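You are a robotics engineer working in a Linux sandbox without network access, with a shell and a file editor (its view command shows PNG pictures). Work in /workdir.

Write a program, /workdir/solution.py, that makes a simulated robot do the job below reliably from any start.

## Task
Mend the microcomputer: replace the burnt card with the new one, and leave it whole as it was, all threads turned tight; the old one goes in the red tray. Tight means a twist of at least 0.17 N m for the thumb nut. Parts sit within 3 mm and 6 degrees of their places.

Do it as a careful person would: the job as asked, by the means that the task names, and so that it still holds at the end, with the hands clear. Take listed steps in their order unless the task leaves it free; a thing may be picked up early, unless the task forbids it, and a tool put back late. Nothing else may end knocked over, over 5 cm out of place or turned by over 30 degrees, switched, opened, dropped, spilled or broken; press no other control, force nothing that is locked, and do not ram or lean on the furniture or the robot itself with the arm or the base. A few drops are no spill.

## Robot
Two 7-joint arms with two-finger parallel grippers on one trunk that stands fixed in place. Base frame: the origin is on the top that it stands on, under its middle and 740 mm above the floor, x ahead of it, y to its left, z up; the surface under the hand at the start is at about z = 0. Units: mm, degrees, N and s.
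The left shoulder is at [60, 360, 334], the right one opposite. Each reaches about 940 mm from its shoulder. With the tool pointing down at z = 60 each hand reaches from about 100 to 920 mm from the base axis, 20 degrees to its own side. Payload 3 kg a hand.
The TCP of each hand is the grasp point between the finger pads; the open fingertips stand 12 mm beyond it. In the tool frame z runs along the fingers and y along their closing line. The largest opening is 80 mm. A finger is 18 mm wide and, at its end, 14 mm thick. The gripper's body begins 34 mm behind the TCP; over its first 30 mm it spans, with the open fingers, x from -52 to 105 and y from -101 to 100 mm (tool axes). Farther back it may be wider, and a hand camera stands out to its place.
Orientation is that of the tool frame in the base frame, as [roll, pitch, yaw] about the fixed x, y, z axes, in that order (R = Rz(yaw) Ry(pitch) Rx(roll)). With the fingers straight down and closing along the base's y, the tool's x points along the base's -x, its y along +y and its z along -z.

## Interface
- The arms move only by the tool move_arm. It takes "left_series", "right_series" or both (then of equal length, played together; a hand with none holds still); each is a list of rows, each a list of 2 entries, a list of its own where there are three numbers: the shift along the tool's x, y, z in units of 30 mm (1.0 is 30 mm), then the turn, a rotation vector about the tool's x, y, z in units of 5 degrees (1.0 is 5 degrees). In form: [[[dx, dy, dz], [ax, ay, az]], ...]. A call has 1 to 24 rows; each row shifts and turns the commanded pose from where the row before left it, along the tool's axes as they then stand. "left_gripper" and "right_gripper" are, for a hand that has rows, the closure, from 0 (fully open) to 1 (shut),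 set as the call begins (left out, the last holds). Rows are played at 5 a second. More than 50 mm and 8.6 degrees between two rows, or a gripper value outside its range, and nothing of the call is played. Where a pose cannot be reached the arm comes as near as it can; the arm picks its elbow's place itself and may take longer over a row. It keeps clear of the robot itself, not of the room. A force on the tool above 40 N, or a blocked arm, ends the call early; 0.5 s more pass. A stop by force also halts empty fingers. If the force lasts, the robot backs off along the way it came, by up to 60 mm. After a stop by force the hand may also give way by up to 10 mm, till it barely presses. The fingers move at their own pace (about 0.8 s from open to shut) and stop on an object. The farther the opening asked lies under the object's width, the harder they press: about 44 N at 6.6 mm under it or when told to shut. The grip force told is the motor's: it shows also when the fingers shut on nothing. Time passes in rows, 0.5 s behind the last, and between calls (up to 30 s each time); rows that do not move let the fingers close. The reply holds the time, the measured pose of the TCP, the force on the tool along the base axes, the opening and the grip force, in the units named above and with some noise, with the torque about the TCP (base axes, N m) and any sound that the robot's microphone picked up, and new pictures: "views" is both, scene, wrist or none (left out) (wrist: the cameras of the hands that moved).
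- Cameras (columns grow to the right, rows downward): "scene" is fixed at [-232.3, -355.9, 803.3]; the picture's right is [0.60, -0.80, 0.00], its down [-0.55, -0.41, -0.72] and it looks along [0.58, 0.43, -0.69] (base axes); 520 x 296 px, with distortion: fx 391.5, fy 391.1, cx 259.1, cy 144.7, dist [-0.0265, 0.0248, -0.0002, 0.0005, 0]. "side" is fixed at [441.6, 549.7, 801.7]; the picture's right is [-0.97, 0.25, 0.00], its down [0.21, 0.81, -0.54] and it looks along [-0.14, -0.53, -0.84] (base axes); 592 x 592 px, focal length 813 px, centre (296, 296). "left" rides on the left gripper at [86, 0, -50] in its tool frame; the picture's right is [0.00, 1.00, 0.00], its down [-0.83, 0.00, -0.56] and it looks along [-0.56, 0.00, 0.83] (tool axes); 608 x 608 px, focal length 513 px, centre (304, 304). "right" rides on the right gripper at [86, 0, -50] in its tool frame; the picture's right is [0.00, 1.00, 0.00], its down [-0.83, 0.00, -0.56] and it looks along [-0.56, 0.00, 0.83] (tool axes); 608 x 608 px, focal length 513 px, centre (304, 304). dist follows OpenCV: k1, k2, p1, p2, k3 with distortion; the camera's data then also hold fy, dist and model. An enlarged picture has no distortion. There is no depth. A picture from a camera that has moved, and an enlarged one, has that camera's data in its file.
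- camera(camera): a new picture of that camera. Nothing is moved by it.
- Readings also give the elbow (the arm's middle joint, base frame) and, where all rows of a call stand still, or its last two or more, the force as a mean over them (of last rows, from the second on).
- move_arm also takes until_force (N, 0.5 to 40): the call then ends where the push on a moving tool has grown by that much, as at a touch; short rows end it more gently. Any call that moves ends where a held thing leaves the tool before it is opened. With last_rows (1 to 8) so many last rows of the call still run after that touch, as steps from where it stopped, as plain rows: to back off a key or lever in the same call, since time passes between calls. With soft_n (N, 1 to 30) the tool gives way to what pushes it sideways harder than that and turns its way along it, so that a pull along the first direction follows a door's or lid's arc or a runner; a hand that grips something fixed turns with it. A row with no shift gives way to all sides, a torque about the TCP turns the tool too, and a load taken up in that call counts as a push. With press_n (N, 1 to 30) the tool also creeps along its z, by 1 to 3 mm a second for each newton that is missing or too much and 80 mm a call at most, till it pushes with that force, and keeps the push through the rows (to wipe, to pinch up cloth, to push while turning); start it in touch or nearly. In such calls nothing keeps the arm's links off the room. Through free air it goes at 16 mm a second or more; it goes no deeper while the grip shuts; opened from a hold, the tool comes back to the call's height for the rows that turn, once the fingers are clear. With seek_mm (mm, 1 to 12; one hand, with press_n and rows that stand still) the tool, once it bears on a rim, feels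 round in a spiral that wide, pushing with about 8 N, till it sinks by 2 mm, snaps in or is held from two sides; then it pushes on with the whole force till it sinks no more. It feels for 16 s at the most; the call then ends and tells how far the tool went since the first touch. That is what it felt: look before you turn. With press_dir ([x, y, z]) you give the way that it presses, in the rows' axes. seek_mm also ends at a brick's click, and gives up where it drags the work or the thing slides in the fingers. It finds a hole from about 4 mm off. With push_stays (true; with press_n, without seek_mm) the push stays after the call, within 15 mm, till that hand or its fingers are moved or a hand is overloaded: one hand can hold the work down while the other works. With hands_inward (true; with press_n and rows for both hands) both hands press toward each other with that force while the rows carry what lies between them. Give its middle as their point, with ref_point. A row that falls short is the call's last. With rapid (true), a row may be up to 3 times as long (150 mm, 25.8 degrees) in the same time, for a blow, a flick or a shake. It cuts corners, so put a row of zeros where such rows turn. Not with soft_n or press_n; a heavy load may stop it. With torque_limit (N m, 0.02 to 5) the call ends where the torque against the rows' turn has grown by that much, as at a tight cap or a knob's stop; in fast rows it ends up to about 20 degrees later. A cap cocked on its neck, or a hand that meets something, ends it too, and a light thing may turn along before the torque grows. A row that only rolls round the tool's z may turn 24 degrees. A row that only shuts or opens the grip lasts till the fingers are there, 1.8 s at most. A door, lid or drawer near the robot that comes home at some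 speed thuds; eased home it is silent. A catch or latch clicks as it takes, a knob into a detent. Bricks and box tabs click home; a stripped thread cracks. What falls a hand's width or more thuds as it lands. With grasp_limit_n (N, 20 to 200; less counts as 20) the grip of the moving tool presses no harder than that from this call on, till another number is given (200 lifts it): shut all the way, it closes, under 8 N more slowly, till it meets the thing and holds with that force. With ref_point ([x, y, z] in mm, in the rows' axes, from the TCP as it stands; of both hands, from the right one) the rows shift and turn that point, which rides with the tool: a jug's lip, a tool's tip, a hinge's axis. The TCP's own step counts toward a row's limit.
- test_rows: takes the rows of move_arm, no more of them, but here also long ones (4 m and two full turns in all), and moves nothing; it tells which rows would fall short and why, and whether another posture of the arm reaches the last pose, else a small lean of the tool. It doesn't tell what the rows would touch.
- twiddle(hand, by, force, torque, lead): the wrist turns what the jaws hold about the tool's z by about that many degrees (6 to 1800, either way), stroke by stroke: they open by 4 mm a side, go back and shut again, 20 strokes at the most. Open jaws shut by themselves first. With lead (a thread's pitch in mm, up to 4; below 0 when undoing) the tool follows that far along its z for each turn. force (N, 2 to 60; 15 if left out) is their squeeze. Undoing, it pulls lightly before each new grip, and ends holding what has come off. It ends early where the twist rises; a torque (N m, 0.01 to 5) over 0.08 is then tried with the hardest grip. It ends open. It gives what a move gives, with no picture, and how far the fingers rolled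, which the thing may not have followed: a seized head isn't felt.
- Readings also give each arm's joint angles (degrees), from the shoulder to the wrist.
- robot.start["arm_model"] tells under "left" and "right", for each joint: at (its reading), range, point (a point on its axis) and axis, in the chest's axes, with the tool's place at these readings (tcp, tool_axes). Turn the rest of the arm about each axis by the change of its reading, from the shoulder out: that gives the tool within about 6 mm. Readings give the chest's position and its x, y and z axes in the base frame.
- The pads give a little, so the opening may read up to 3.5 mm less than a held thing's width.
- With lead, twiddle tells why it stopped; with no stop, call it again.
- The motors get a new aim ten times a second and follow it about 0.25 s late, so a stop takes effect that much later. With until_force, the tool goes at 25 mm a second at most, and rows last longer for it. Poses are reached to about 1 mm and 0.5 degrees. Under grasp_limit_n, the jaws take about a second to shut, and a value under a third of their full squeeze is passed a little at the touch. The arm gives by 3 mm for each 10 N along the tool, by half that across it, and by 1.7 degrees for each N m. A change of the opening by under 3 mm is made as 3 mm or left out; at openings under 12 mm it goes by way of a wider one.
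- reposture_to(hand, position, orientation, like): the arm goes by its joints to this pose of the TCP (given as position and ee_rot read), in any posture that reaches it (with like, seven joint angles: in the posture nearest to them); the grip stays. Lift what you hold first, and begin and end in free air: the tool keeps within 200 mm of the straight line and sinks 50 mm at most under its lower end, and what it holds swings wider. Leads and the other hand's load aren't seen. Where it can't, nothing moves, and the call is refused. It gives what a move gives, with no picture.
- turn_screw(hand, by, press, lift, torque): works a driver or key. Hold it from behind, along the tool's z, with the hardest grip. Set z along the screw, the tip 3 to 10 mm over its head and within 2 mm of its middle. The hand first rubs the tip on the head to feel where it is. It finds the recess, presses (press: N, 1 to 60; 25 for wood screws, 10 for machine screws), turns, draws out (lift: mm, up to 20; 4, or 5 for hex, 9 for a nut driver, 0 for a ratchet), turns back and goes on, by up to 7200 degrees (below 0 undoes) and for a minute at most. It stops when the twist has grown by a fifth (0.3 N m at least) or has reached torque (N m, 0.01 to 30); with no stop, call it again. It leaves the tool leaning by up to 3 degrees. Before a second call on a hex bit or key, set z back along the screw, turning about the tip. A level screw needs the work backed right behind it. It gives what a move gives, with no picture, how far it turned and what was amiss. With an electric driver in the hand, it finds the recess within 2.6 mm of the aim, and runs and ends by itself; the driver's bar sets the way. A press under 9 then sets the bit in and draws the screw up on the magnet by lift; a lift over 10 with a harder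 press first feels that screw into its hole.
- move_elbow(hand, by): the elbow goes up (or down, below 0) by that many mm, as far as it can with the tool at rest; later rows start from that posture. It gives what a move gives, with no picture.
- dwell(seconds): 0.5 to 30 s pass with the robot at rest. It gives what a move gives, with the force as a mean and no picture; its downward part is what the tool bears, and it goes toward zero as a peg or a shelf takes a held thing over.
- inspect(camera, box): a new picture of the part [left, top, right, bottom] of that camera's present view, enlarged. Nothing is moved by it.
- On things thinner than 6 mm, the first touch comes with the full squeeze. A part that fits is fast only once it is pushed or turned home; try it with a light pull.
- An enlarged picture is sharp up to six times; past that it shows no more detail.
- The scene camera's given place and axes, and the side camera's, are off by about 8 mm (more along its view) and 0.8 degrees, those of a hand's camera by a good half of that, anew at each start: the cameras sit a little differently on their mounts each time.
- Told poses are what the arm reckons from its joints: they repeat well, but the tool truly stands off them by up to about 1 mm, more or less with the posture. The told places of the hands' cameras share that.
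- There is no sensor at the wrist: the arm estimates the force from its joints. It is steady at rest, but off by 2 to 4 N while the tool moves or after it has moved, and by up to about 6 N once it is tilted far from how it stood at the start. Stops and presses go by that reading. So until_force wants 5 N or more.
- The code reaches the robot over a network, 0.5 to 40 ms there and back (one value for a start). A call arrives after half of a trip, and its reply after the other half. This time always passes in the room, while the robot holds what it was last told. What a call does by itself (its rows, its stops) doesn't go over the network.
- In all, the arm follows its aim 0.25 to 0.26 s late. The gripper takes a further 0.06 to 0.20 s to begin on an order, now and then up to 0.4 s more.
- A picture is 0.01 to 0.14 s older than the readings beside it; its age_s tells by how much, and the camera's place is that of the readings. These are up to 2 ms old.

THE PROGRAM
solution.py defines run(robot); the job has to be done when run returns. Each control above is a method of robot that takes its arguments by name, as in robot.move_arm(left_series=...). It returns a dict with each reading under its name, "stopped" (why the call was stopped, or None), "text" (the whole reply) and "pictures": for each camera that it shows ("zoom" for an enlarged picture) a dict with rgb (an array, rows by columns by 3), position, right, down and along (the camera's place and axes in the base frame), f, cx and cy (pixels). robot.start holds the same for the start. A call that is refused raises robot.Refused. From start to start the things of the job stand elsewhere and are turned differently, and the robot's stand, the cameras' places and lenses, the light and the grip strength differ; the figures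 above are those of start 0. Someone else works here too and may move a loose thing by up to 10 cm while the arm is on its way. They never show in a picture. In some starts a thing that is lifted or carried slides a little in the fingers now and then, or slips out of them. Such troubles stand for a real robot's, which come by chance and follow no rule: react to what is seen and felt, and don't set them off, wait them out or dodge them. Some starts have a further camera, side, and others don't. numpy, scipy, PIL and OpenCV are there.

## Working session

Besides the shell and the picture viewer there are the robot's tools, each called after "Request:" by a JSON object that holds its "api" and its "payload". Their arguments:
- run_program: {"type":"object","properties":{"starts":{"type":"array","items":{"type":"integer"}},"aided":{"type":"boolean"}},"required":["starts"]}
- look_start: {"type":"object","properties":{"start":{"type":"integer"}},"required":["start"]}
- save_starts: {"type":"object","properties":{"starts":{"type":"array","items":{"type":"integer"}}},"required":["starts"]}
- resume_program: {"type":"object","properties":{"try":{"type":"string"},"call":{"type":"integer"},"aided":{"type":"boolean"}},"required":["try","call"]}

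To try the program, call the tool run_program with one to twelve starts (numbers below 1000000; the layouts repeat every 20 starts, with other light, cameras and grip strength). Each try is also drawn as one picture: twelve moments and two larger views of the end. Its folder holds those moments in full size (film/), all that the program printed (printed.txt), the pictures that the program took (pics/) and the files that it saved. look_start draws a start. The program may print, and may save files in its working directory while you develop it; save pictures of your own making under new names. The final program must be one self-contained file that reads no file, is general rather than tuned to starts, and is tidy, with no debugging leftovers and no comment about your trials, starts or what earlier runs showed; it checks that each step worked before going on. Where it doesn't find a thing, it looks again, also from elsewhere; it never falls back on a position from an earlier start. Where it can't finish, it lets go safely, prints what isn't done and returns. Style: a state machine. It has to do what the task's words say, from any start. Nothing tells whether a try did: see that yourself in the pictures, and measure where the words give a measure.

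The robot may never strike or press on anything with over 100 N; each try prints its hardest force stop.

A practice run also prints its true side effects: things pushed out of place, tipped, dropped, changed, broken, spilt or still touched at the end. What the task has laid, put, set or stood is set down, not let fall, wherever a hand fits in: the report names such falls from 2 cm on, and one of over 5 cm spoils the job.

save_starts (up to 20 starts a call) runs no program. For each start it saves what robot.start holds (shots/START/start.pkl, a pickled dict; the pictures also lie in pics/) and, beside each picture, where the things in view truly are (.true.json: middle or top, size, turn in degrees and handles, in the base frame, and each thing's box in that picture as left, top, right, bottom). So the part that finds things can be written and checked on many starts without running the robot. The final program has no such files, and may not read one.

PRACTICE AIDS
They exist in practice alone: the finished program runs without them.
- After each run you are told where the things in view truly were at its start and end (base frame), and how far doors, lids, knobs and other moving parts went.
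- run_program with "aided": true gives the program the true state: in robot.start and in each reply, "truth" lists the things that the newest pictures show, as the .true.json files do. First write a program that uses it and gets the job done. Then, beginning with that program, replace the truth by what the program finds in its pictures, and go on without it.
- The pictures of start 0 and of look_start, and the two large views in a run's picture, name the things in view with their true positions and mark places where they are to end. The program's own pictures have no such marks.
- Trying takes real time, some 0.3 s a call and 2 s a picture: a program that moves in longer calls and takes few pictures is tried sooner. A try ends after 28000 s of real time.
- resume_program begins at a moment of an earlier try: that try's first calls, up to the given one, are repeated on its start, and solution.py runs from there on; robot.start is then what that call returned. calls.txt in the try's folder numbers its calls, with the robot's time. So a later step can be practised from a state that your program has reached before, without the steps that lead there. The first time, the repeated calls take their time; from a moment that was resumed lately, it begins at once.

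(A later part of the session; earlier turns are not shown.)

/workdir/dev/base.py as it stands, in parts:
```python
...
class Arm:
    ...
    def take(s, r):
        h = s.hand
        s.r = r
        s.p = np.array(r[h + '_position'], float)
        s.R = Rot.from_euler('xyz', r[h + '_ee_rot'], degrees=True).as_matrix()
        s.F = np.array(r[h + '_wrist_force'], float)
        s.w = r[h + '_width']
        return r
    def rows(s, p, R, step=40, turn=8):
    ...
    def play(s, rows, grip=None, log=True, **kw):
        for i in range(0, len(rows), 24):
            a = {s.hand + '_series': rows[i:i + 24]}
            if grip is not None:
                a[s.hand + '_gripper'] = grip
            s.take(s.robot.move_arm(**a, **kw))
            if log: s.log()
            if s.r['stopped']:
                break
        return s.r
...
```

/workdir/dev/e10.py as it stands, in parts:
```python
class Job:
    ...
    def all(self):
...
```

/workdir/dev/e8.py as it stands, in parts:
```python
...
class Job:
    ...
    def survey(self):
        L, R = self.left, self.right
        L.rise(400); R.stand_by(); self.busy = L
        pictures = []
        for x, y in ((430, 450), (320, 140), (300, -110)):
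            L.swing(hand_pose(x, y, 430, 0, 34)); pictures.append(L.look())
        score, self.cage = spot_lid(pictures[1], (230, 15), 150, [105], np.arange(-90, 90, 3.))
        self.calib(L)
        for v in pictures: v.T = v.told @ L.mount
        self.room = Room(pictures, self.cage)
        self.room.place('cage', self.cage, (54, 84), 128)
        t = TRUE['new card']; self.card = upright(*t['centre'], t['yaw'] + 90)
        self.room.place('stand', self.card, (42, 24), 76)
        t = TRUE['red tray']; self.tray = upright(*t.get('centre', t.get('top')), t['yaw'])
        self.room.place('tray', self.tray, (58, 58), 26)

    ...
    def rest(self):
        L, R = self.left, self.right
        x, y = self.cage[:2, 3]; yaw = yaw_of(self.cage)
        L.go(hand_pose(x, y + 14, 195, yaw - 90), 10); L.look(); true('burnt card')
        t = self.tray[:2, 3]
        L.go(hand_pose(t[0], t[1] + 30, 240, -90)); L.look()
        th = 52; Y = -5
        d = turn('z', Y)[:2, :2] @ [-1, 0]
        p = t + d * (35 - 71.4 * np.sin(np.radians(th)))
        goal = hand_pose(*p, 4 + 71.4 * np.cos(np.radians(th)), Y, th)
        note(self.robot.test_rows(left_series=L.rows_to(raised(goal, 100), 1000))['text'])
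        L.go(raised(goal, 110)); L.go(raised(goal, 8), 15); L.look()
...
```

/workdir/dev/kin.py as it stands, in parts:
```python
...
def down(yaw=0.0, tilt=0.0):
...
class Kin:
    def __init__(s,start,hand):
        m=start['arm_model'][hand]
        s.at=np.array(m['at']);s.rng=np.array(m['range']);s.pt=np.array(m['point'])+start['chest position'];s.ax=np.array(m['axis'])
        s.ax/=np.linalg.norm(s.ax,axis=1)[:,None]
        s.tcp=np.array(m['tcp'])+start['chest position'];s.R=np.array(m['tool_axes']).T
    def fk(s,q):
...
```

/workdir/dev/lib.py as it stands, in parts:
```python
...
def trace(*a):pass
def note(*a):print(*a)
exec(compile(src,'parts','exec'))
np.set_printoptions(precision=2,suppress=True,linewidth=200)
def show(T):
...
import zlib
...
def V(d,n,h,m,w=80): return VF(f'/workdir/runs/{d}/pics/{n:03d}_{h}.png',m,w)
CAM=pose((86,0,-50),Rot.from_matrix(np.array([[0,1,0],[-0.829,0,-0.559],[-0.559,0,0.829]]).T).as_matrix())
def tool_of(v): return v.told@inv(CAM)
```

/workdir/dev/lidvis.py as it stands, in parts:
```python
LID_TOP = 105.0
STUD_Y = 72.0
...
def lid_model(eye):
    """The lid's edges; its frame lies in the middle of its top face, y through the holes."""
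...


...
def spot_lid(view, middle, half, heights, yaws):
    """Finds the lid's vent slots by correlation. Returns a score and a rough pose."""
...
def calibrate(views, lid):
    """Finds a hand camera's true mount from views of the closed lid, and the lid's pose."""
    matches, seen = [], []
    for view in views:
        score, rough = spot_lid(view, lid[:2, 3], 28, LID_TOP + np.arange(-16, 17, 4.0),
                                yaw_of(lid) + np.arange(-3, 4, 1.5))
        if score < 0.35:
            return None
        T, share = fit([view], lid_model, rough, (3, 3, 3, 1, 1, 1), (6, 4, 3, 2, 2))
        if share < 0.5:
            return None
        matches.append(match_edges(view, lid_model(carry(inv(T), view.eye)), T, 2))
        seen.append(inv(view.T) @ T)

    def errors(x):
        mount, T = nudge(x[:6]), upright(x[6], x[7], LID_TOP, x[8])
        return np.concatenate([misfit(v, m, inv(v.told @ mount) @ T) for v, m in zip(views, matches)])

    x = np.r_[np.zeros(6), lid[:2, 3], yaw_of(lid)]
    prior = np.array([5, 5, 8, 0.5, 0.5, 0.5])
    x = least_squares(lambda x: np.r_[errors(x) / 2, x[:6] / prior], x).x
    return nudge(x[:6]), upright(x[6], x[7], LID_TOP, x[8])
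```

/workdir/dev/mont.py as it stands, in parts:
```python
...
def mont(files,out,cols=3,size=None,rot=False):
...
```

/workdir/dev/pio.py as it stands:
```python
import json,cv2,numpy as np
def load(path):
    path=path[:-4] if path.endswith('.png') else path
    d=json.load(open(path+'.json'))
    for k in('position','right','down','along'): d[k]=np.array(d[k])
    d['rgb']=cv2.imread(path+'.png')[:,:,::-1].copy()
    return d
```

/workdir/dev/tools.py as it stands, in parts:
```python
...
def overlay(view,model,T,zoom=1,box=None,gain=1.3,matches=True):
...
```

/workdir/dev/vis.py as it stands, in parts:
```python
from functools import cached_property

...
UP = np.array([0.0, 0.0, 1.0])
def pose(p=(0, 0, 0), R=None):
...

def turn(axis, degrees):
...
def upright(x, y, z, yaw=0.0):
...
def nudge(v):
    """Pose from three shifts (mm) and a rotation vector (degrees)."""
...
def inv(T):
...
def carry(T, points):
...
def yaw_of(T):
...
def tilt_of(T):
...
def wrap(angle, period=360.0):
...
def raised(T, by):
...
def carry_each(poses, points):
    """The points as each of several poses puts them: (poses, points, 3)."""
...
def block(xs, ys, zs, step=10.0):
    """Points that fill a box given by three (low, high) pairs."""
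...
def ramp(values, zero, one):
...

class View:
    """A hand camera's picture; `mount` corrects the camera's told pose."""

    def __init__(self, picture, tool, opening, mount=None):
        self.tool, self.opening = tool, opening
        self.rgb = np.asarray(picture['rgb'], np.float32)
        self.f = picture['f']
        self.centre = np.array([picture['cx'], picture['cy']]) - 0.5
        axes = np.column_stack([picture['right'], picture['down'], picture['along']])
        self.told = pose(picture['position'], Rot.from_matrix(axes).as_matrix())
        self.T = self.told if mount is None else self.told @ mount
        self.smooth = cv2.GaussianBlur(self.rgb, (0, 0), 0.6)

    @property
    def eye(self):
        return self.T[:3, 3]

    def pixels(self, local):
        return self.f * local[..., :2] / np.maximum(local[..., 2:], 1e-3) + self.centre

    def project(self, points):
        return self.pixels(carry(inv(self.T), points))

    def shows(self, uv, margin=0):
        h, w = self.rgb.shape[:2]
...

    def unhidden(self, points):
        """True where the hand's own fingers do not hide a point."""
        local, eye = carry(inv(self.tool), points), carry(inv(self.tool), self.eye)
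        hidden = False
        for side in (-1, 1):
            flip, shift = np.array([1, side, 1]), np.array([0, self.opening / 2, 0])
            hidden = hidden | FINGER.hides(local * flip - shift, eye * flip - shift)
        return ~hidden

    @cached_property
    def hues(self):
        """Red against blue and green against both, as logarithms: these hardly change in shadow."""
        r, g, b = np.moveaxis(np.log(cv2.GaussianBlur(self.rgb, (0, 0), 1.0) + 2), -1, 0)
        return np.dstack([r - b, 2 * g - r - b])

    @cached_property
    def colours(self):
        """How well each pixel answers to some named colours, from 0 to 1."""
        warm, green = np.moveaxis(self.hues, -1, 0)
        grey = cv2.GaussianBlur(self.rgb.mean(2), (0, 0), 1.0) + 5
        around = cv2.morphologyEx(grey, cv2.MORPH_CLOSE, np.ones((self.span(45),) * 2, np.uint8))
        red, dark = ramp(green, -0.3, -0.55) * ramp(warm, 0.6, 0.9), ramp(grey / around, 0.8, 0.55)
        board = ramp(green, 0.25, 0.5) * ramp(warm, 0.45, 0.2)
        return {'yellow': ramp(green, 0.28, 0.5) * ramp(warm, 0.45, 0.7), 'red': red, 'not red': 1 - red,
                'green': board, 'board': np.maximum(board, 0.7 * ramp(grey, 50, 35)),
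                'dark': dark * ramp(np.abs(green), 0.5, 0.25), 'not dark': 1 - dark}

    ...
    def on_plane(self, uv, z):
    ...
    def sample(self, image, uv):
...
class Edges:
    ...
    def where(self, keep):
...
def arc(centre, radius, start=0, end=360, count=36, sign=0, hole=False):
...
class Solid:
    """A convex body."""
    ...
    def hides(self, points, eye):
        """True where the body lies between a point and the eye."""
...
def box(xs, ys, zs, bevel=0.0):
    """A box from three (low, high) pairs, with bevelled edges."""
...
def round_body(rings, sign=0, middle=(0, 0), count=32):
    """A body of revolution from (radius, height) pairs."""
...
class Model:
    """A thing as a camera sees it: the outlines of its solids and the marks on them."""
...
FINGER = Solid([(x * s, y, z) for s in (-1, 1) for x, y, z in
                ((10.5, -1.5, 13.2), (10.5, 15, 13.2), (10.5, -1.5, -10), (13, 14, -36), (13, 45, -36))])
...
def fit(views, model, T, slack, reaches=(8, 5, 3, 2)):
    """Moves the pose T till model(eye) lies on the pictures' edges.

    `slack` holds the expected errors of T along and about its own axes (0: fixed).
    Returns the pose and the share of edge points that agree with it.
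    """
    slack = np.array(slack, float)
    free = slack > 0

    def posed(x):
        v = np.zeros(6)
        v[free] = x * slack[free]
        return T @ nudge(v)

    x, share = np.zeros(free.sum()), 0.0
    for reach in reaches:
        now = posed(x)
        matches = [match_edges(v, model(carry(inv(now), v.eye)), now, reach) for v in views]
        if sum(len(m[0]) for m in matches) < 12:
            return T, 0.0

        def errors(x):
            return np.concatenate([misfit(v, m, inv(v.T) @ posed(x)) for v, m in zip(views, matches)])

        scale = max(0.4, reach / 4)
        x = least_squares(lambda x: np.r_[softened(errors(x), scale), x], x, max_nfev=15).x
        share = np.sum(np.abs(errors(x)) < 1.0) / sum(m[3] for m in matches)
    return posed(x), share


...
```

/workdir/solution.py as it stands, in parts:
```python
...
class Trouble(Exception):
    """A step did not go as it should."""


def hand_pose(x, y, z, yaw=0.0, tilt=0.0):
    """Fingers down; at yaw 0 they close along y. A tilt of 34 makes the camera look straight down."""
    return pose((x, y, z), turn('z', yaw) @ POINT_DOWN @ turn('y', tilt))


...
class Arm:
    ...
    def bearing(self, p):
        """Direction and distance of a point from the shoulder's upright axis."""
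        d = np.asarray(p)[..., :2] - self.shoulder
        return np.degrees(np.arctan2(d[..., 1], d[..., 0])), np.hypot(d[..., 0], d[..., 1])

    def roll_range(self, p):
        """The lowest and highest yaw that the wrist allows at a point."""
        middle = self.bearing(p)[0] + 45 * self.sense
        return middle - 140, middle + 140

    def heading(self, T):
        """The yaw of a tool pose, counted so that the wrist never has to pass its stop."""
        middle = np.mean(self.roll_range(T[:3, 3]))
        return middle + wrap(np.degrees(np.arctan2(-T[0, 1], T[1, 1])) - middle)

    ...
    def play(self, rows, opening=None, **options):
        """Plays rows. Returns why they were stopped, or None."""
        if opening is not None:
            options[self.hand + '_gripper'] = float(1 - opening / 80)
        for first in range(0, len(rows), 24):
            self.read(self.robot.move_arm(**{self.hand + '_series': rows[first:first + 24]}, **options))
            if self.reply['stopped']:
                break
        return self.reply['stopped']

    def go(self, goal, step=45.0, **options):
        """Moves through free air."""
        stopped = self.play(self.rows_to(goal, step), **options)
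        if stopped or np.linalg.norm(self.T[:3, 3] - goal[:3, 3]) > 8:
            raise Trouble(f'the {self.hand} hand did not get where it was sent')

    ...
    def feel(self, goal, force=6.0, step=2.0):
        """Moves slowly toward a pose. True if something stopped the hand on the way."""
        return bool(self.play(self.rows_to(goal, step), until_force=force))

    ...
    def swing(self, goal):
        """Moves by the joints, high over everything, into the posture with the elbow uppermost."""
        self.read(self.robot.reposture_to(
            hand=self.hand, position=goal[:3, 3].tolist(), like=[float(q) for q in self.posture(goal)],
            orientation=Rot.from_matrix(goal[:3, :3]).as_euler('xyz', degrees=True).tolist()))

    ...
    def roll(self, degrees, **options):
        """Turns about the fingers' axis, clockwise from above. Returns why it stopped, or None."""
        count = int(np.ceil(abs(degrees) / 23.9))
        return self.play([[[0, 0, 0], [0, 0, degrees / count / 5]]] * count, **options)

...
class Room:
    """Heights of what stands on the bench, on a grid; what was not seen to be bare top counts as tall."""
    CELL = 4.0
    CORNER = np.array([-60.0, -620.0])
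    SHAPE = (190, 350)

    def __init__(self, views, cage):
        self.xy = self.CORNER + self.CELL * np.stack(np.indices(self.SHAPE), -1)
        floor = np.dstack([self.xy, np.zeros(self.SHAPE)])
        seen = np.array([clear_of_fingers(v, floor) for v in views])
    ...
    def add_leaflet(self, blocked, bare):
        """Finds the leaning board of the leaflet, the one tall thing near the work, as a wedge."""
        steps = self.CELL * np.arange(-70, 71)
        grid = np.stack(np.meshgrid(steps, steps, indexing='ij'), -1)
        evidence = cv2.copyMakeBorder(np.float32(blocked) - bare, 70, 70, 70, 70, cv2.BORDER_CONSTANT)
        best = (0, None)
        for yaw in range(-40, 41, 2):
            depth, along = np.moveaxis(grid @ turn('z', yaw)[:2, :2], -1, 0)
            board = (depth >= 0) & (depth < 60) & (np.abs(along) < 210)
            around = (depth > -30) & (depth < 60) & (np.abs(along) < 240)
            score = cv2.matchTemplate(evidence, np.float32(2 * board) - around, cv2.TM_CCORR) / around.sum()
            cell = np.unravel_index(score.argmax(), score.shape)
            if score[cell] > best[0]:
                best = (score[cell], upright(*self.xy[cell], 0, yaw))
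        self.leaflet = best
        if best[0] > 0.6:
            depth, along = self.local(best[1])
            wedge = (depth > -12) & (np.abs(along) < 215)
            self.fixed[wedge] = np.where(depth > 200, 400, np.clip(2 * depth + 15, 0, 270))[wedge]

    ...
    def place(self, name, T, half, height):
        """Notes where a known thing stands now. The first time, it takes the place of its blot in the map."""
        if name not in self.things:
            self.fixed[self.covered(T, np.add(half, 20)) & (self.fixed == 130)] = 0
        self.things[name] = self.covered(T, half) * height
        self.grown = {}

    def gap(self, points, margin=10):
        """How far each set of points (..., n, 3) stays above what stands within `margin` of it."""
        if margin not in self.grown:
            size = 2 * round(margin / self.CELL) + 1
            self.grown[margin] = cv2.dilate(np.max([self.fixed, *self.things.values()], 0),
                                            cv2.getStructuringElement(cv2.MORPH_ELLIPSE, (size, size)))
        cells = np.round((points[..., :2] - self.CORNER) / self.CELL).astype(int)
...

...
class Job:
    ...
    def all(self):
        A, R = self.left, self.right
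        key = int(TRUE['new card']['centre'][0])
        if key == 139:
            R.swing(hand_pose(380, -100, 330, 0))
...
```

View /tmp/m.png

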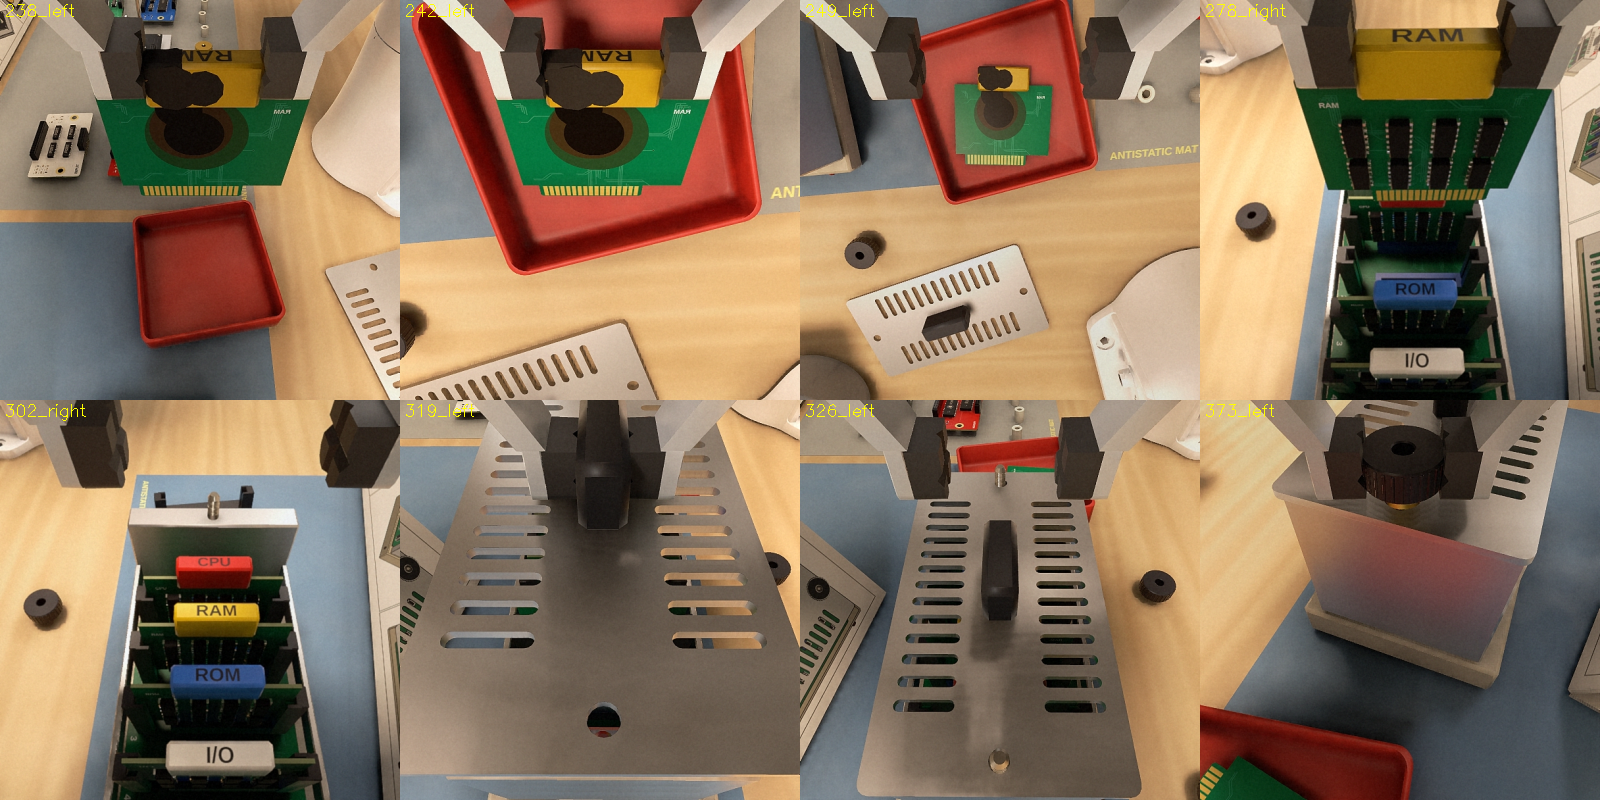

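```bash
cd /workdir/dev && mkdir -p old && cp vis.py arm.py room.py things.py dbg.py lib.py old/ && python - <<'E'
s=open('vis.py').read()
a=s.index('class View:'); b=s.index('    @property\n    def eye')
s=s[:a]+'''class View:
    """A hand camera's picture.

    `mount` corrects the camera's told pose; `screens` are the solids, with their poses,
    that the hand itself puts in front of the camera.
    """

    def __init__(self, picture, mount, screens):
        self.rgb, self.screens = np.asarray(picture['rgb'], np.float32), screens
        self.f = picture['f']
        self.centre = np.array([picture['cx'], picture['cy']]) - 0.5
        axes = np.column_stack([picture['right'], picture['down'], picture['along']])
        self.told = pose(picture['position'], Rot.from_matrix(axes).as_matrix())
        self.T = self.told if mount is None else self.told @ mount
        self.smooth = cv2.GaussianBlur(self.rgb, (0, 0), 0.6)

'''+s[b:]
a=s.index('    def unhidden(self'); b=s.index('    @cached_property\n    def hues')
s=s[:a]+'''    def unhidden(self, points):
        return ~np.any([solid.hides(carry(inv(T), points), carry(inv(T), self.eye)) for solid, T in self.screens], 0)

    @cached_property
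    def clear(self):
        """1 at the pixels that no screen covers, else 0."""
        mask = np.ones(self.rgb.shape[:2], np.float32)
        for solid, T in self.screens:
            cv2.fillConvexPoly(mask, cv2.convexHull(np.int32(self.project(carry(T, solid.corners)))), 0)
        return cv2.erode(mask, np.ones((5, 5), np.uint8))

    def sees(self, uv):
        return self.shows(uv, 2) & (self.sample(self.clear, uv) > 0.5)

'''+s[b:]
s=s.replace('''                'green': board, 'board': np.maximum(board, 0.7 * ramp(grey, 50, 35)),''','''                'green': board, 'not green': 1 - board, 'board': np.maximum(board, 0.7 * ramp(grey, 50, 35)),''')
open('vis.py','w').write(s)
E
cat > arm.py <<'E'


POINT_DOWN = turn('y', 180)
STILL = [[0, 0, 0], [0, 0, 0]]


class Trouble(Exception):
    """A step did not go as it should."""


def hand_pose(x, y, z, yaw=0.0, tilt=0.0):
    """Fingers down; at yaw 0 they close along y. A tilt of 34 makes the camera look straight down."""
    return pose((x, y, z), turn('z', yaw) @ POINT_DOWN @ turn('y', tilt))


def hand_cloud(opening):
    """Points on the fingers, the gripper, its camera and the wrist, in the tool frame."""
    finger = block((-9, 9), (opening / 2 + 2, opening / 2 + 14), (-8, 12), 12)
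    return np.vstack([finger, finger * (1, -1, 1), block((-20, 20), (-101, 101), (-34, -34), 20),
                      block((-52, -52), (-18, 18), (-85, -45), 40), block((70, 105), (-15, 15), (-36, -36), 18),
                      block((-30, 30), (-101, 101), (-100, -100), 40)]
                     + [arc((0, 0, z), radius, count=16).points for radius, z in ((88, -105), (70, -170), (70, -250))])


class Arm:
    """One arm with its gripper and hand camera. `load` is the thing it holds, `hold` that thing's pose in the tool."""

    def __init__(self, robot, hand):
        self.robot, self.hand = robot, hand
        self.sense = 1 if hand == 'right' else -1
        model = robot.start['arm_model'][hand]
        chest = pose(robot.start['chest position'], np.transpose(robot.start['chest axes']))
        self.pivots, self.axes = carry(chest, model['point']), model['axis'] @ chest[:3, :3].T
        self.home, self.home_angles = chest @ pose(model['tcp'], np.transpose(model['tool_axes'])), model['at']
        self.limits = np.transpose(model['range']) + [[6], [-6]]
        self.shoulder = self.pivots[0, :2]
        self.mount = self.load = self.hold = None
        self.read(robot.start)

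    def read(self, reply):
        self.reply = reply
        self.T = pose(reply[self.hand + '_position'],
                      Rot.from_euler('xyz', reply[self.hand + '_ee_rot'], degrees=True).as_matrix())
        self.width = reply[self.hand + '_width']
        trace(self)  #dev
        if self.load and (self.width < self.load.width - 7 or 'left the tool' in (reply['stopped'] or '')):
            thing, self.load = self.load, None
            thing.lose(self.T[:3, 3])
            raise Trouble(f'the {thing.name} slipped out of the fingers')
        return reply['stopped']

    @property
    def z(self):
        return self.T[2, 3]

    def bearing(self, p):
        """Direction and distance of a point from the shoulder's upright axis."""
        d = np.asarray(p)[..., :2] - self.shoulder
        return np.degrees(np.arctan2(d[..., 1], d[..., 0])), np.hypot(d[..., 0], d[..., 1])

    def roll_range(self, p):
        """The lowest and highest yaw that the wrist allows at a point."""
        middle = self.bearing(p)[0] + 45 * self.sense
        return middle - 140, middle + 140

    def heading(self, T):
        """The yaw of a tool pose, counted so that the wrist never has to pass its stop."""
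        middle = np.mean(self.roll_range(T[:3, 3]))
        return middle + wrap(np.degrees(np.arctan2(-T[0, 1], T[1, 1])) - middle)

    def tool_at(self, angles):
        T = pose()
        turns = Rot.from_rotvec(self.axes * np.subtract(angles, self.home_angles)[:, None], degrees=True)
        for pivot, R in zip(self.pivots, turns.as_matrix()):
            T = T @ pose(pivot - R @ pivot, R)
        return T @ self.home

    def posture(self, T):
        """Joint angles that reach a tool pose with the elbow uppermost, or None."""
        direction, radius = self.bearing(carry(T, (0, 0, -207)))
        low, high = self.roll_range(T[:3, 3])
        if not (280 < radius < 760 and low - 5 < self.heading(T) < high + 5):
            return None

        def errors(angles):
            miss = inv(T) @ self.tool_at(angles)
            return np.r_[miss[:3, 3], 3 * Rot.from_matrix(miss[:3, :3]).as_rotvec(degrees=True), 0.03 * angles[2]]

        start = np.array([self.sense * direction, 0, 0, 130, 0, 50, self.sense * (direction - self.heading(T))])
        low, high = self.limits.copy()
        low[2], high[2] = -25, 25
        found = least_squares(errors, np.clip(start, low + 1, high - 1), bounds=(low, high), x_scale=30, max_nfev=30)
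        return found.x if np.abs(found.fun[:6]).max() < 1 else None

    def reaches(self, *poses):
        return all(self.posture(T) is not None for T in poses)

    def path(self, goal, step):
        """Poses along the straight line to a goal, or along an arc where the line passes too near the shoulder."""
        ends = (self.T, goal)
        places = np.array([T[:3, 3] for T in ends])
        yaws = [self.heading(T) for T in ends]
        leans = [turn('z', -yaw) @ T[:3, :3] for yaw, T in zip(yaws, ends)]
        lean = Rot.from_matrix(leans[0].T @ leans[1]).as_rotvec()
        angle = abs(yaws[1] - yaws[0]) + np.degrees(np.linalg.norm(lean))
        count = int(np.ceil(max(np.linalg.norm(places[1] - places[0]) / step, angle / 8.4, 1)))
        points = np.linspace(*places, count + 1)
        directions, radii = self.bearing(places)
        if self.bearing(points)[1].min() < min(320, *radii) - 2:
            directions, radii = np.radians(np.linspace(*directions, count + 1)), np.linspace(*radii, count + 1)
            points[:, :2] = self.shoulder + radii[:, None] * np.c_[np.cos(directions), np.sin(directions)]
        return [pose(point, turn('z', np.interp(s, (0, 1), yaws)) @ leans[0] @ Rot.from_rotvec(s * lean).as_matrix())
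                for point, s in zip(points, np.linspace(0, 1, count + 1))]

    def rows_to(self, goal, step):
        path = self.path(goal, step)
        changes = [inv(a) @ b for a, b in zip(path, path[1:])]
        return [[(T[:3, 3] / 30).tolist(), (Rot.from_matrix(T[:3, :3]).as_rotvec(degrees=True) / 5).tolist()]
                for T in changes]

    def play(self, rows, opening=None, **options):
        """Plays rows. Returns why they were stopped, or None."""
        if opening is not None:
            options[self.hand + '_gripper'] = float(1 - opening / 80)
        for first in range(0, len(rows), 24):
            stopped = self.read(self.robot.move_arm(**{self.hand + '_series': rows[first:first + 24]}, **options))
            if stopped:
                return stopped
        return None

    def go(self, goal, step=35.0, **options):
        """Moves through free air."""
        if self.play(self.rows_to(goal, step), **options) or np.linalg.norm(self.T[:3, 3] - goal[:3, 3]) > 8:
            raise Trouble(f'the {self.hand} hand did not get where it was sent')

    def feel(self, goal, force=6.0, step=2.0):
        """Moves slowly toward a pose. True if something stopped the hand on the way."""
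        return bool(self.play(self.rows_to(goal, step), until_force=force))

    def descend(self, goal):
        """Moves toward a pose near things, ready to stop."""
        if self.feel(goal, 9, 5):
            raise Trouble(f'something was in the way of the {self.hand} hand')

    def rise(self, z, step=35.0):
        if self.z < z - 1:
            self.go(raised(self.T, z - self.z), step)

    def swing(self, goal):
        """Moves by the joints, high over everything, into the posture with the elbow uppermost."""
        angles = self.posture(goal)
        if angles is None:
            raise Trouble(f'a place is out of the {self.hand} arm\'s reach')
        self.read(self.robot.reposture_to(
            hand=self.hand, position=goal[:3, 3].tolist(), like=angles.tolist(),
            orientation=Rot.from_matrix(goal[:3, :3]).as_euler('xyz', degrees=True).tolist()))

    def round_shoulder(self, direction, radius):
        x, y = self.shoulder + radius * turn('z', direction * self.sense)[:2, 0]
        return hand_pose(x, y, 400, direction * self.sense)

    def stand_by(self):
        """Swings the raised arm out to its own side, out of the other's way."""
        self.swing(self.round_shoulder(0, 380))
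        self.swing(self.round_shoulder(-85, 480))

    def roll(self, degrees, **options):
        """Turns about the fingers' axis, clockwise from above. Returns why it stopped, or None."""
        count = int(np.ceil(abs(degrees) / 23.9)) or 1
        return self.play([[[0, 0, 0], [0, 0, degrees / count / 5]]] * count, **options)

    def roll_to(self, yaw, **options):
        return self.roll(self.heading(self.T) - yaw, **options)

    def open(self, opening):
        self.load = None
        self.play([STILL], opening)

    def shut(self, thing):
        """Grips a thing. True if the fingers stopped at its width."""
        self.play([STILL], 0, grasp_limit_n=thing.squeeze)
        return abs(self.width - thing.width) < 3.5

    def look(self, past_load=True):
        screens = [(FINGER, self.T @ pose(R=turn('z', side)) @ pose((0, self.width / 2, 0))) for side in (0, 180)]
        if self.load and past_load:
            screens += [(solid, self.T @ self.hold) for solid in self.load.solids]
        return View(self.robot.camera(camera=self.hand)['pictures'][self.hand], self.mount, screens)
E
cat > room.py <<'E'


class Room:
    """Heights of what stands on the bench, on a grid; what was not seen to be bare top counts as tall."""
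    CELL, CORNER, SHAPE = 4.0, np.array([-60.0, -620.0]), (190, 350)
    UNKNOWN, WALL = 130.0, 400.0

    def __init__(self, views, shoulders):
        self.xy = self.CORNER + self.CELL * np.stack(np.indices(self.SHAPE), -1)
        pixels = [view.project(np.dstack([self.xy, np.zeros(self.SHAPE)])) for view in views]
        seen = np.array([view.sees(uv) for view, uv in zip(views, pixels)])
        warm, green = np.moveaxis([view.sample(view.hues, uv) for view, uv in zip(views, pixels)], -1, 0)
        plain = seen & (np.abs(green - np.median(green[seen])) < 0.3)
        mat, wood = np.percentile(warm[plain], (6, 80))
        bare = plain & ((np.abs(warm - mat) < 0.16) | (np.abs(warm - wood - 0.14) < 0.33))
        blocked = cv2.morphologyEx((~bare.any(0)).astype(np.uint8), cv2.MORPH_OPEN, np.ones((3, 3)))
        self.fixed = np.where(seen.any(0), self.UNKNOWN * blocked, self.WALL)
        self.add_leaflet(blocked * seen.any(0), 1 - blocked)
        for centre, radius in [((-20, 0), 50)] + [(shoulder, 100) for shoulder in shoulders]:
            self.fixed[np.linalg.norm(self.xy - centre, axis=-1) < radius] = self.WALL
        self.things, self.grown = {}, {}

    def add_leaflet(self, blocked, bare):
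        """Finds the leaning board of the leaflet, the one tall thing near the work, as a wedge."""
        steps = self.CELL * np.arange(-70, 71)
        grid = np.stack(np.meshgrid(steps, steps, indexing='ij'), -1)
        evidence = cv2.copyMakeBorder(np.float32(blocked) - bare, 70, 70, 70, 70, cv2.BORDER_CONSTANT)
        best, foot = 0.6, None
        for yaw in range(-40, 41, 2):
            depth, along = np.moveaxis(grid @ turn('z', yaw)[:2, :2], -1, 0)
            board = (depth >= 0) & (depth < 60) & (np.abs(along) < 210)
            around = (depth > -30) & (depth < 60) & (np.abs(along) < 240)
            score = cv2.matchTemplate(evidence, np.float32(2 * board) - around, cv2.TM_CCORR) / around.sum()
            cell = np.unravel_index(score.argmax(), score.shape)
            if score[cell] > best:
                best, foot = score[cell], upright(*self.xy[cell], 0, yaw)
        note('leaflet', round(best, 2), show(foot))  #dev
        if foot is not None:
            depth, along = np.moveaxis((self.xy - foot[:2, 3]) @ foot[:2, :2], -1, 0)
            wedge = (depth > -12) & (np.abs(along) < 215)
            self.fixed[wedge] = np.where(depth > 200, self.WALL, np.clip(2 * depth + 15, 0, 270))[wedge]

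    def cells(self, points):
        cells = np.round((points[..., :2] - self.CORNER) / self.CELL).astype(int)
        return tuple(np.moveaxis(np.clip(cells, 0, np.subtract(self.SHAPE, 1)), -1, 0))

    def spread(self, heights, margin):
        size = 2 * round(margin / self.CELL) + 1
        return cv2.dilate(heights, cv2.getStructuringElement(cv2.MORPH_ELLIPSE, (size, size)))

    def place(self, name, points):
        """Notes where a known thing stands now. The first time, it takes the place of its blot in the map."""
        heights = np.zeros(self.SHAPE)
        np.maximum.at(heights, self.cells(points), np.maximum(points[:, 2], 2))
        if name not in self.things:
            outline = cv2.convexHull(np.int32(np.column_stack(self.cells(points)[::-1])))
            blot = self.spread(cv2.fillConvexPoly(np.zeros(self.SHAPE, np.uint8), outline, 1), 24)
            self.fixed[(blot > 0) & (self.fixed == self.UNKNOWN)] = 0
        self.things[name], self.grown = heights, {}

    def remove(self, name):
        self.things[name], self.grown = np.zeros(self.SHAPE), {}

    def gap(self, points, margin=10):
        """How far each set of points (..., n, 3) stays above what stands within `margin` of it."""
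        if margin not in self.grown:
            self.grown[margin] = self.spread(np.max([self.fixed, *self.things.values()], 0), margin)
        return np.min(points[..., 2] - self.grown[margin][self.cells(points)], -1)

    def crowding(self, points):
        """A cost for each set of points: 0 where they are well clear, 100 or more where they may touch."""
        return sum(cost * (self.gap(points, margin) < 0.5) for margin, cost in ((4, 100), (12, 10), (20, 3)))

    def crossing_height(self, path, cloud):
        """The lowest height at which a cloud (tool frame) can follow a path."""
        level = np.array(path)
        level[:, 2, 3] = 0
        return min(12 - self.gap(carry_each(level, cloud)).min(), 350)

    def free_spot(self, arm, tools, near):
        """Where the arm can best set its load down: one of the tool poses, shifted along the bench, or None."""
        places = np.dstack([self.xy, np.zeros(self.SHAPE)])[::3, ::3].reshape(-1, 1, 3)
        radius, other = arm.bearing(places[:, 0])[1], np.linalg.norm(places[:, 0, :2] - arm.shoulder * (1, -1), axis=1)
        strain = np.maximum(radius - 680, 0) + np.maximum(330 - radius, 0) + np.maximum(290 - other, 0)
        keep = (radius > 305) & (radius < 745) & (other > 220) & (self.gap(places, 30) > -1)
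        places, strain, costs = places[keep], strain[keep], []
        for T in tools:
            hand = carry(T, hand_cloud(arm.load.opening)) + places
            load = carry(T @ arm.hold, arm.load.cloud) * (1, 1, 0) + places
            ease = sum((self.gap(hand, margin) > 0.5) & (self.gap(load, margin + 10) > -1) for margin in (10, 20, 30))
            roll = np.abs(wrap(arm.heading(T) - np.mean(arm.roll_range(places[:, 0]), 0)))
            cost = np.linalg.norm(places[:, 0, :2] - near, axis=1) - 70 * ease + 0.2 * roll + 2 * strain
            costs.append(np.where((ease > 0) & (roll < 125), cost, np.inf))
        costs = np.array(costs)
        for index in np.argsort(costs, axis=None)[:min(200, np.isfinite(costs).sum())]:
            tool, place = np.unravel_index(index, costs.shape)
            spot = pose(places[place, 0]) @ tools[tool]
            if arm.reaches(spot, raised(spot, 130)):
                return spot
        return None
E
python - <<'E'
s=open('/workdir/dev/lib.py').read()
s=s[:s.index('def VF')]+'''CAM=pose((86,0,-50),Rot.from_matrix(np.array([[0,1,0],[-0.829,0,-0.559],[-0.559,0,0.829]]).T).as_matrix())
def tool_of(v): return v.told@inv(CAM)
def VF(f,m=None,w=80):
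    v=View(load(f),m,[]); v.tool=tool_of(v)
    v.screens=[(FINGER, v.tool @ pose(R=turn('z', side)) @ pose((0, w / 2, 0))) for side in (0, 180)]
    return v
def V(d,n,h,m,w=80): return VF(f'/workdir/runs/{d}/pics/{n:03d}_{h}.png',m,w)
'''
open('/workdir/dev/lib.py','w').write(s)
E
```

```text
(no output)
```

```bash
cd /workdir/dev && python - <<'E'
s=open('lidvis.py').read()
s=s.replace("    matches, seen = [], []\n","    matches = []\n").replace("        seen.append(inv(view.T) @ T)\n","")
open('lidvis.py','w').write(s)
s=open('vis.py').read()
s=s.replace("""'not green': 1 - board, 'board'""","""'not green': 1 - board, 'blue': ramp(warm, -0.45, -0.8),
                'board'""")
open('vis.py','w').write(s)
E
cat > things.py <<'E'


def blobs(view, colour, size, count=8):
    """The middles of the picture's best patches of a colour and about this size (mm)."""
    span = view.span(size)
    level = cv2.GaussianBlur(cv2.blur(view.colours[colour] * view.clear, (span, span)), (0, 0), span / 8)
    found = []
    while len(found) < count and level.max() > 0.2:
        row, column = np.unravel_index(level.argmax(), level.shape)
        found.append((column, row))
        cv2.circle(level, (int(column), int(row)), span, 0, -1)
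    return np.array(found, float).reshape(-1, 2)


def painted(views, poses, paint):
    """How well the pictures' colours agree with a thing at each of several poses, from 0 to 1.

    `paint` lists a colour, the points that have it and, if they show on one face only, that face's normal.
    """
    total, weight = 0.3 * np.log(0.3), 0.3
    for view in views:
        for colour, points, *face in paint:
            spots = carry_each(poses, points)
            uv = view.project(spots)
            seen = view.sees(uv) * 1.0
            if face:
                sight = view.eye - spots[:, 0]
                seen *= ramp(np.sum(sight * (poses[:, :3, :3] @ face[0]), 1) / np.linalg.norm(sight, axis=1), 0.15, 0.4)[:, None]
            agreement = np.sum(view.sample(view.colours[colour], uv) * seen, 1) / (seen.sum(1) + 1e-6)
            total, weight = total + seen.mean(1) * np.log(agreement + 0.02), weight + seen.mean(1)
    return np.exp(total / weight)


class Thing:
    """A part of the job: how it looks and how it may lie. `T` is its pose if known, `near` where to look for it."""
    slack = (3, 3, 2, 3, 3, 3)

    def __init__(self, name):
        self.name, self.T, self.near = name, None, None

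    def lose(self, near):
        self.T, self.near = None, np.array(near)

    @property
    def middle(self):
        return carry(self.T, self.paint[0][1].mean(0))

    def guesses(self, views, floors, near=None):
        """Rough poses with their scores, best first: one for each way of lying at each patch of its colour."""
        colour, points = self.paint[0]
        seeds, found = blobs(views[0], colour, self.size), []
        if near is not None:
            distance = np.linalg.norm(views[0].on_plane(seeds, near[2]) - near, axis=1)
            seeds = seeds[distance < 50][:3]
        for uv in seeds:
            for R, yaws in self.rests:
                height = -((self.cloud - points.mean(0)) @ R[2]).min()
                middles = np.array([pose(views[0].on_plane(uv, floor + height) + shift) for floor in floors
                                    for shift in self.size * block((-0.2, 0.2), (-0.2, 0.2), (0, 0), 0.1)])
                core = [(colour, self.size * block(*[(-0.3, 0.3)] * 3, 0.3))]
                middles = middles[np.argsort(-painted(views, middles, core))[:75]]
                turns = np.array([pose(R=turn('z', yaw) @ R) @ pose(-points.mean(0)) for yaw in yaws])
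                poses = (middles[:, None] @ turns).reshape(-1, 4, 4)
                scores = painted(views, poses, self.paint)
                found.append((scores.max(), poses[scores.argmax()]))
        return sorted(found, key=lambda guess: -guess[0])

    def refit(self, views, T, reaches=(12, 6, 3, 2)):
        """A better pose near T, and how well the pictures bear it out, from 0 to 1."""
        T, share = fit(views, self.model, T, self.slack, reaches)
        colours = painted(views, T[None], self.paint)[0]
        note('    refit', self.name, show(T), 'share %.2f paint %.2f' % (share, colours))  #dev
        return T, share * min(1, colours / 0.6)

    @cached_property
    def model(self):
        return Model(self.solids)


class Tray(Thing):
    rim = np.vstack([block((x, x), (-57, 57), (26, 26)) for x in (-57, 57)]
                    + [block((-57, 57), (y, y), (26, 26)) for y in (-57, 57)])
    cloud = np.vstack([rim, block((-50, 50), (-50, 50), (0, 0), 25)])
    solids = [box((-57.5, 57.5), (-57.5, 57.5), (0, 26), 2)]
    paint = [('red', block((-53, 53), (-53, 53), (24, 24), 13)), ('not red', rim * (1.13, 1.13, 1))]
    size, rests, slack = 90, [(np.eye(3), range(-45, 45, 5))], (4, 4, 0, 0, 0, 4)


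class Card(Thing):
    """Its frame lies in the middle of the tab's top, with the chips toward -y. It is held by the tab's ends."""
    width, opening, squeeze = 35.5, 52, 60
    cloud = np.vstack([block((-35, 35), (0, 0), (-70, -12)), block((-18, 18), (-4.5, 4.5), (0, 0))])
    solids = [box((-18, 18), (-4.5, 4.5), (-16, 0), 1), box((-35, 35), (-0.8, 0.8), (-62, -12)),
              box((-17.5, 27.5), (-0.8, 0.8), (-70, -61))]
    chips = np.array([(x, 0, z) for x in (-21, -7, 7, 21) for z in (-30, -35, -49)], float)
    board = np.vstack([block((x, x), (0, 0), (-30, -15), 5) for x in (-31, -26, 26, 31)] + [chips])
    paint = [('yellow', block((-16, 16), (-2.5, 2.5), (-14, -2), 5)), ('board', board),
             ('not green', chips - (0, 3, 0), (0, -1, 0)), ('green', chips, (0, 1, 0))]
    size, rests = 14, [(turn('x', lean), range(0, 360, 8)) for lean in (0, 88, -88)]

    def grips(self):
        return [(0, self.T @ hand_pose(0, 0, 1.2, yaw)) for yaw in (90, -90)]


class BurntCard(Card):
    paint = [('yellow', block((-16, -8), (-2.5, 2.5), (-14, -2), 4)), ('board', Card.board)]


class Nut(Thing):
    """Its frame lies in the middle of its top. `side` tells which stud it belongs on."""
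    width, opening, squeeze = 23.8, 36, 30
    cloud = np.vstack([arc((0, 0, z), radius, count=12).points for radius, z in ((12.6, 0), (12.6, -10.8), (7.2, -17))])
    solids = [round_body(((11.5, 0), (12.7, -1), (12.55, -10), (11.5, -10.8))), round_body(((7.2, -10), (7.2, -17)))]
    paint = [('dark', np.vstack([arc((0, 0, z), 10, count=12).points for z in (-1, -9)])),
             ('not dark', arc((0, 0, -5), 24, count=20).points)]
    size, slack = 20, (3, 3, 2, 3, 3, 0)
    rests = [(turn('x', lean), [0]) for lean in (0, 180)] + [(turn('x', lean), range(0, 360, 15)) for lean in (49, 90)]

    def __init__(self, name, side):
        super().__init__(name)
        self.side = side

    @cached_property
    def model(self):
        return Model(self.solids[:1], screens=self.solids[1:])

    def grips(self):
        return [(0, hand_pose(*carry(self.T, (0, 0, -5)) + (0, 0, 3.3), yaw)) for yaw in range(0, 360, 15)]


class Lid(Thing):
    """Its frame lies in the middle of its top face, y through the holes. It is held across its handle."""
    width, opening, squeeze = 13.5, 34, 40
    cloud = np.vstack([block((-45, 45), (-82, 82), (-2, -2)), block((-7, 7), (-20, 20), (23, 23))])
    solids = [box((-45, 45), (-82, 82), (-2, 0))]
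    model = staticmethod(lid_model)

    @property
    def middle(self):
        return self.T[:3, 3]

    def guesses(self, views, floors, near=None):
        """The best rough pose, if any; of two that look alike, the one nearer to the last turn."""
        middle = views[0].on_plane(views[0].centre, 50) if near is None else near
        heights = [floor + 2 for floor in floors if floor == 0 or floor > 95]
        score, T = spot_lid(views[0], middle, 200 if near is None else 70, heights, self.yaw + np.arange(-90, 90, 3))
        return [(score + 0.2, T)] if score > 0.3 else []

    def refit(self, views, T, reaches=(12, 6, 3, 2)):
        T, share = fit(views, self.model, T, self.slack, reaches)
        note('    refit', self.name, show(T), 'share %.2f' % share)  #dev
        if share > 0.5:
            self.yaw = yaw_of(T)
        return T, share

    def grips(self):
        return [(0, self.T @ hand_pose(0, 0, 15, yaw)) for yaw in (90, -90)]


class Cage(Lid):
    """It has the frame of its closed lid. While it is open, it is seen by the tops of the cards in it."""
    SLOTS, TAB_TOP = (42, 14, -14, -42), -4.4
    cloud = np.vstack([block((-54, 54), (-82, 82), (-LID_TOP, -LID_TOP)), block((-54, 54), (-82, 82), (-75, -75)),
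                       block((-44, 44), (-78, 78), (-3, -3)), [(0, STUD_Y, 12), (0, -STUD_Y, 12)]])
    paint = [('red', block((-16, 16), (40, 44), (-18, -6), 5)), ('blue', block((-16, 16), (-16, -12), (-18, -6), 5))]
    size, rests, slack = 14, [(np.eye(3), range(0, 360, 4))], (3, 3, 0, 0, 0, 2)
    closed, filled, yaw = True, SLOTS, 0.0

    def slot(self, y):
        """The pose of a card that is home in a slot."""
        return self.T @ pose((0, y, self.TAB_TOP))

    def model(self, eye):
        if self.closed:
            return lid_model(eye)
        tops = [Solid(solid.corners + (0, y, self.TAB_TOP)) for y in self.filled for solid in Card.solids[:2]]
        edges = Model(tops, screens=[box((-43, 43), (y - 7, y + 7), (-80, -3)) for y in (-STUD_Y, STUD_Y)])(eye)
        return edges.where(edges.points[:, 2] > -24)

    def guesses(self, views, floors, near=None):
        return Lid.guesses(self, views, [LID_TOP - 2], near) if self.closed else Thing.guesses(self, views, [0], near)
E
cat > job.py <<'E'


STAND = block((-42, 42), (-24, 24), (-32, -32))
NUT_SEAT = 17.0
PITCH = 1.0


class Job:
    """The state machine and what it knows of the bench."""

    def __init__(self, robot):
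        self.robot = robot
        self.left, self.right = Arm(robot, 'left'), Arm(robot, 'right')
        self.arm, self.room, self.slot = self.left, None, None
        self.cage, self.lid, self.tray = Cage('cage'), Lid('lid'), Tray('red tray')
        self.old, self.new = BurntCard('burnt card'), Card('new card')
        self.nuts = right, left = Nut('right thumb nut', -1), Nut('left thumb nut', 1)
        self.states = {
            'survey': (self.survey,),
            'undo the right nut': (self.undo, right),
            'put the right nut aside': (self.park, right),
            'undo the left nut': (self.undo, left),
            'put the left nut aside': (self.park, left),
            'put the lid aside': (self.park, self.lid),
            'pull the burnt card': (self.pull,),
            'lay the burnt card in the tray': (self.scrap,),
            'put the new card in its slot': (self.insert,),
            'press the new card home': (self.seat,),
            'put the lid on': (self.close,),
            'start the right nut': (self.start_nut, right),
            'tighten the right nut': (self.tighten, right),
            'start the left nut': (self.start_nut, left),
            'tighten the left nut': (self.tighten, left),
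            'take the hands away': (self.withdraw,),
        }

    def run(self, state='survey'):
        """Each state checks its own result. It returns a state to go back to, or None to go on; trouble repeats it."""
        names, entries = list(self.states), Counter()
        while state:
            entries[state] += 1
            if entries[state] > 6:
                return self.give_up(names[names.index(state):])
            action, *things = self.states[state]
            mark(self, state)  #dev
            try:
                state = action(*things) or (names + [None])[names.index(state) + 1]
            except (Trouble, self.robot.Refused) as trouble:
                print(f'{state}: {trouble}')
                note('TROUBLE', state, trouble)  #dev
                self.back_off()
        print('The microcomputer is mended.')

    def back_off(self):
        arm = self.arm
        with suppress(Trouble, self.robot.Refused):
            if not arm.load:
                arm.open(min(80, max(arm.width + 10, 36)))
            if arm.z < 220:
                arm.feel(raised(arm.T, 45), 15, 5)

    def give_up(self, undone):
        with suppress(Trouble, self.robot.Refused):
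            if self.arm.load:
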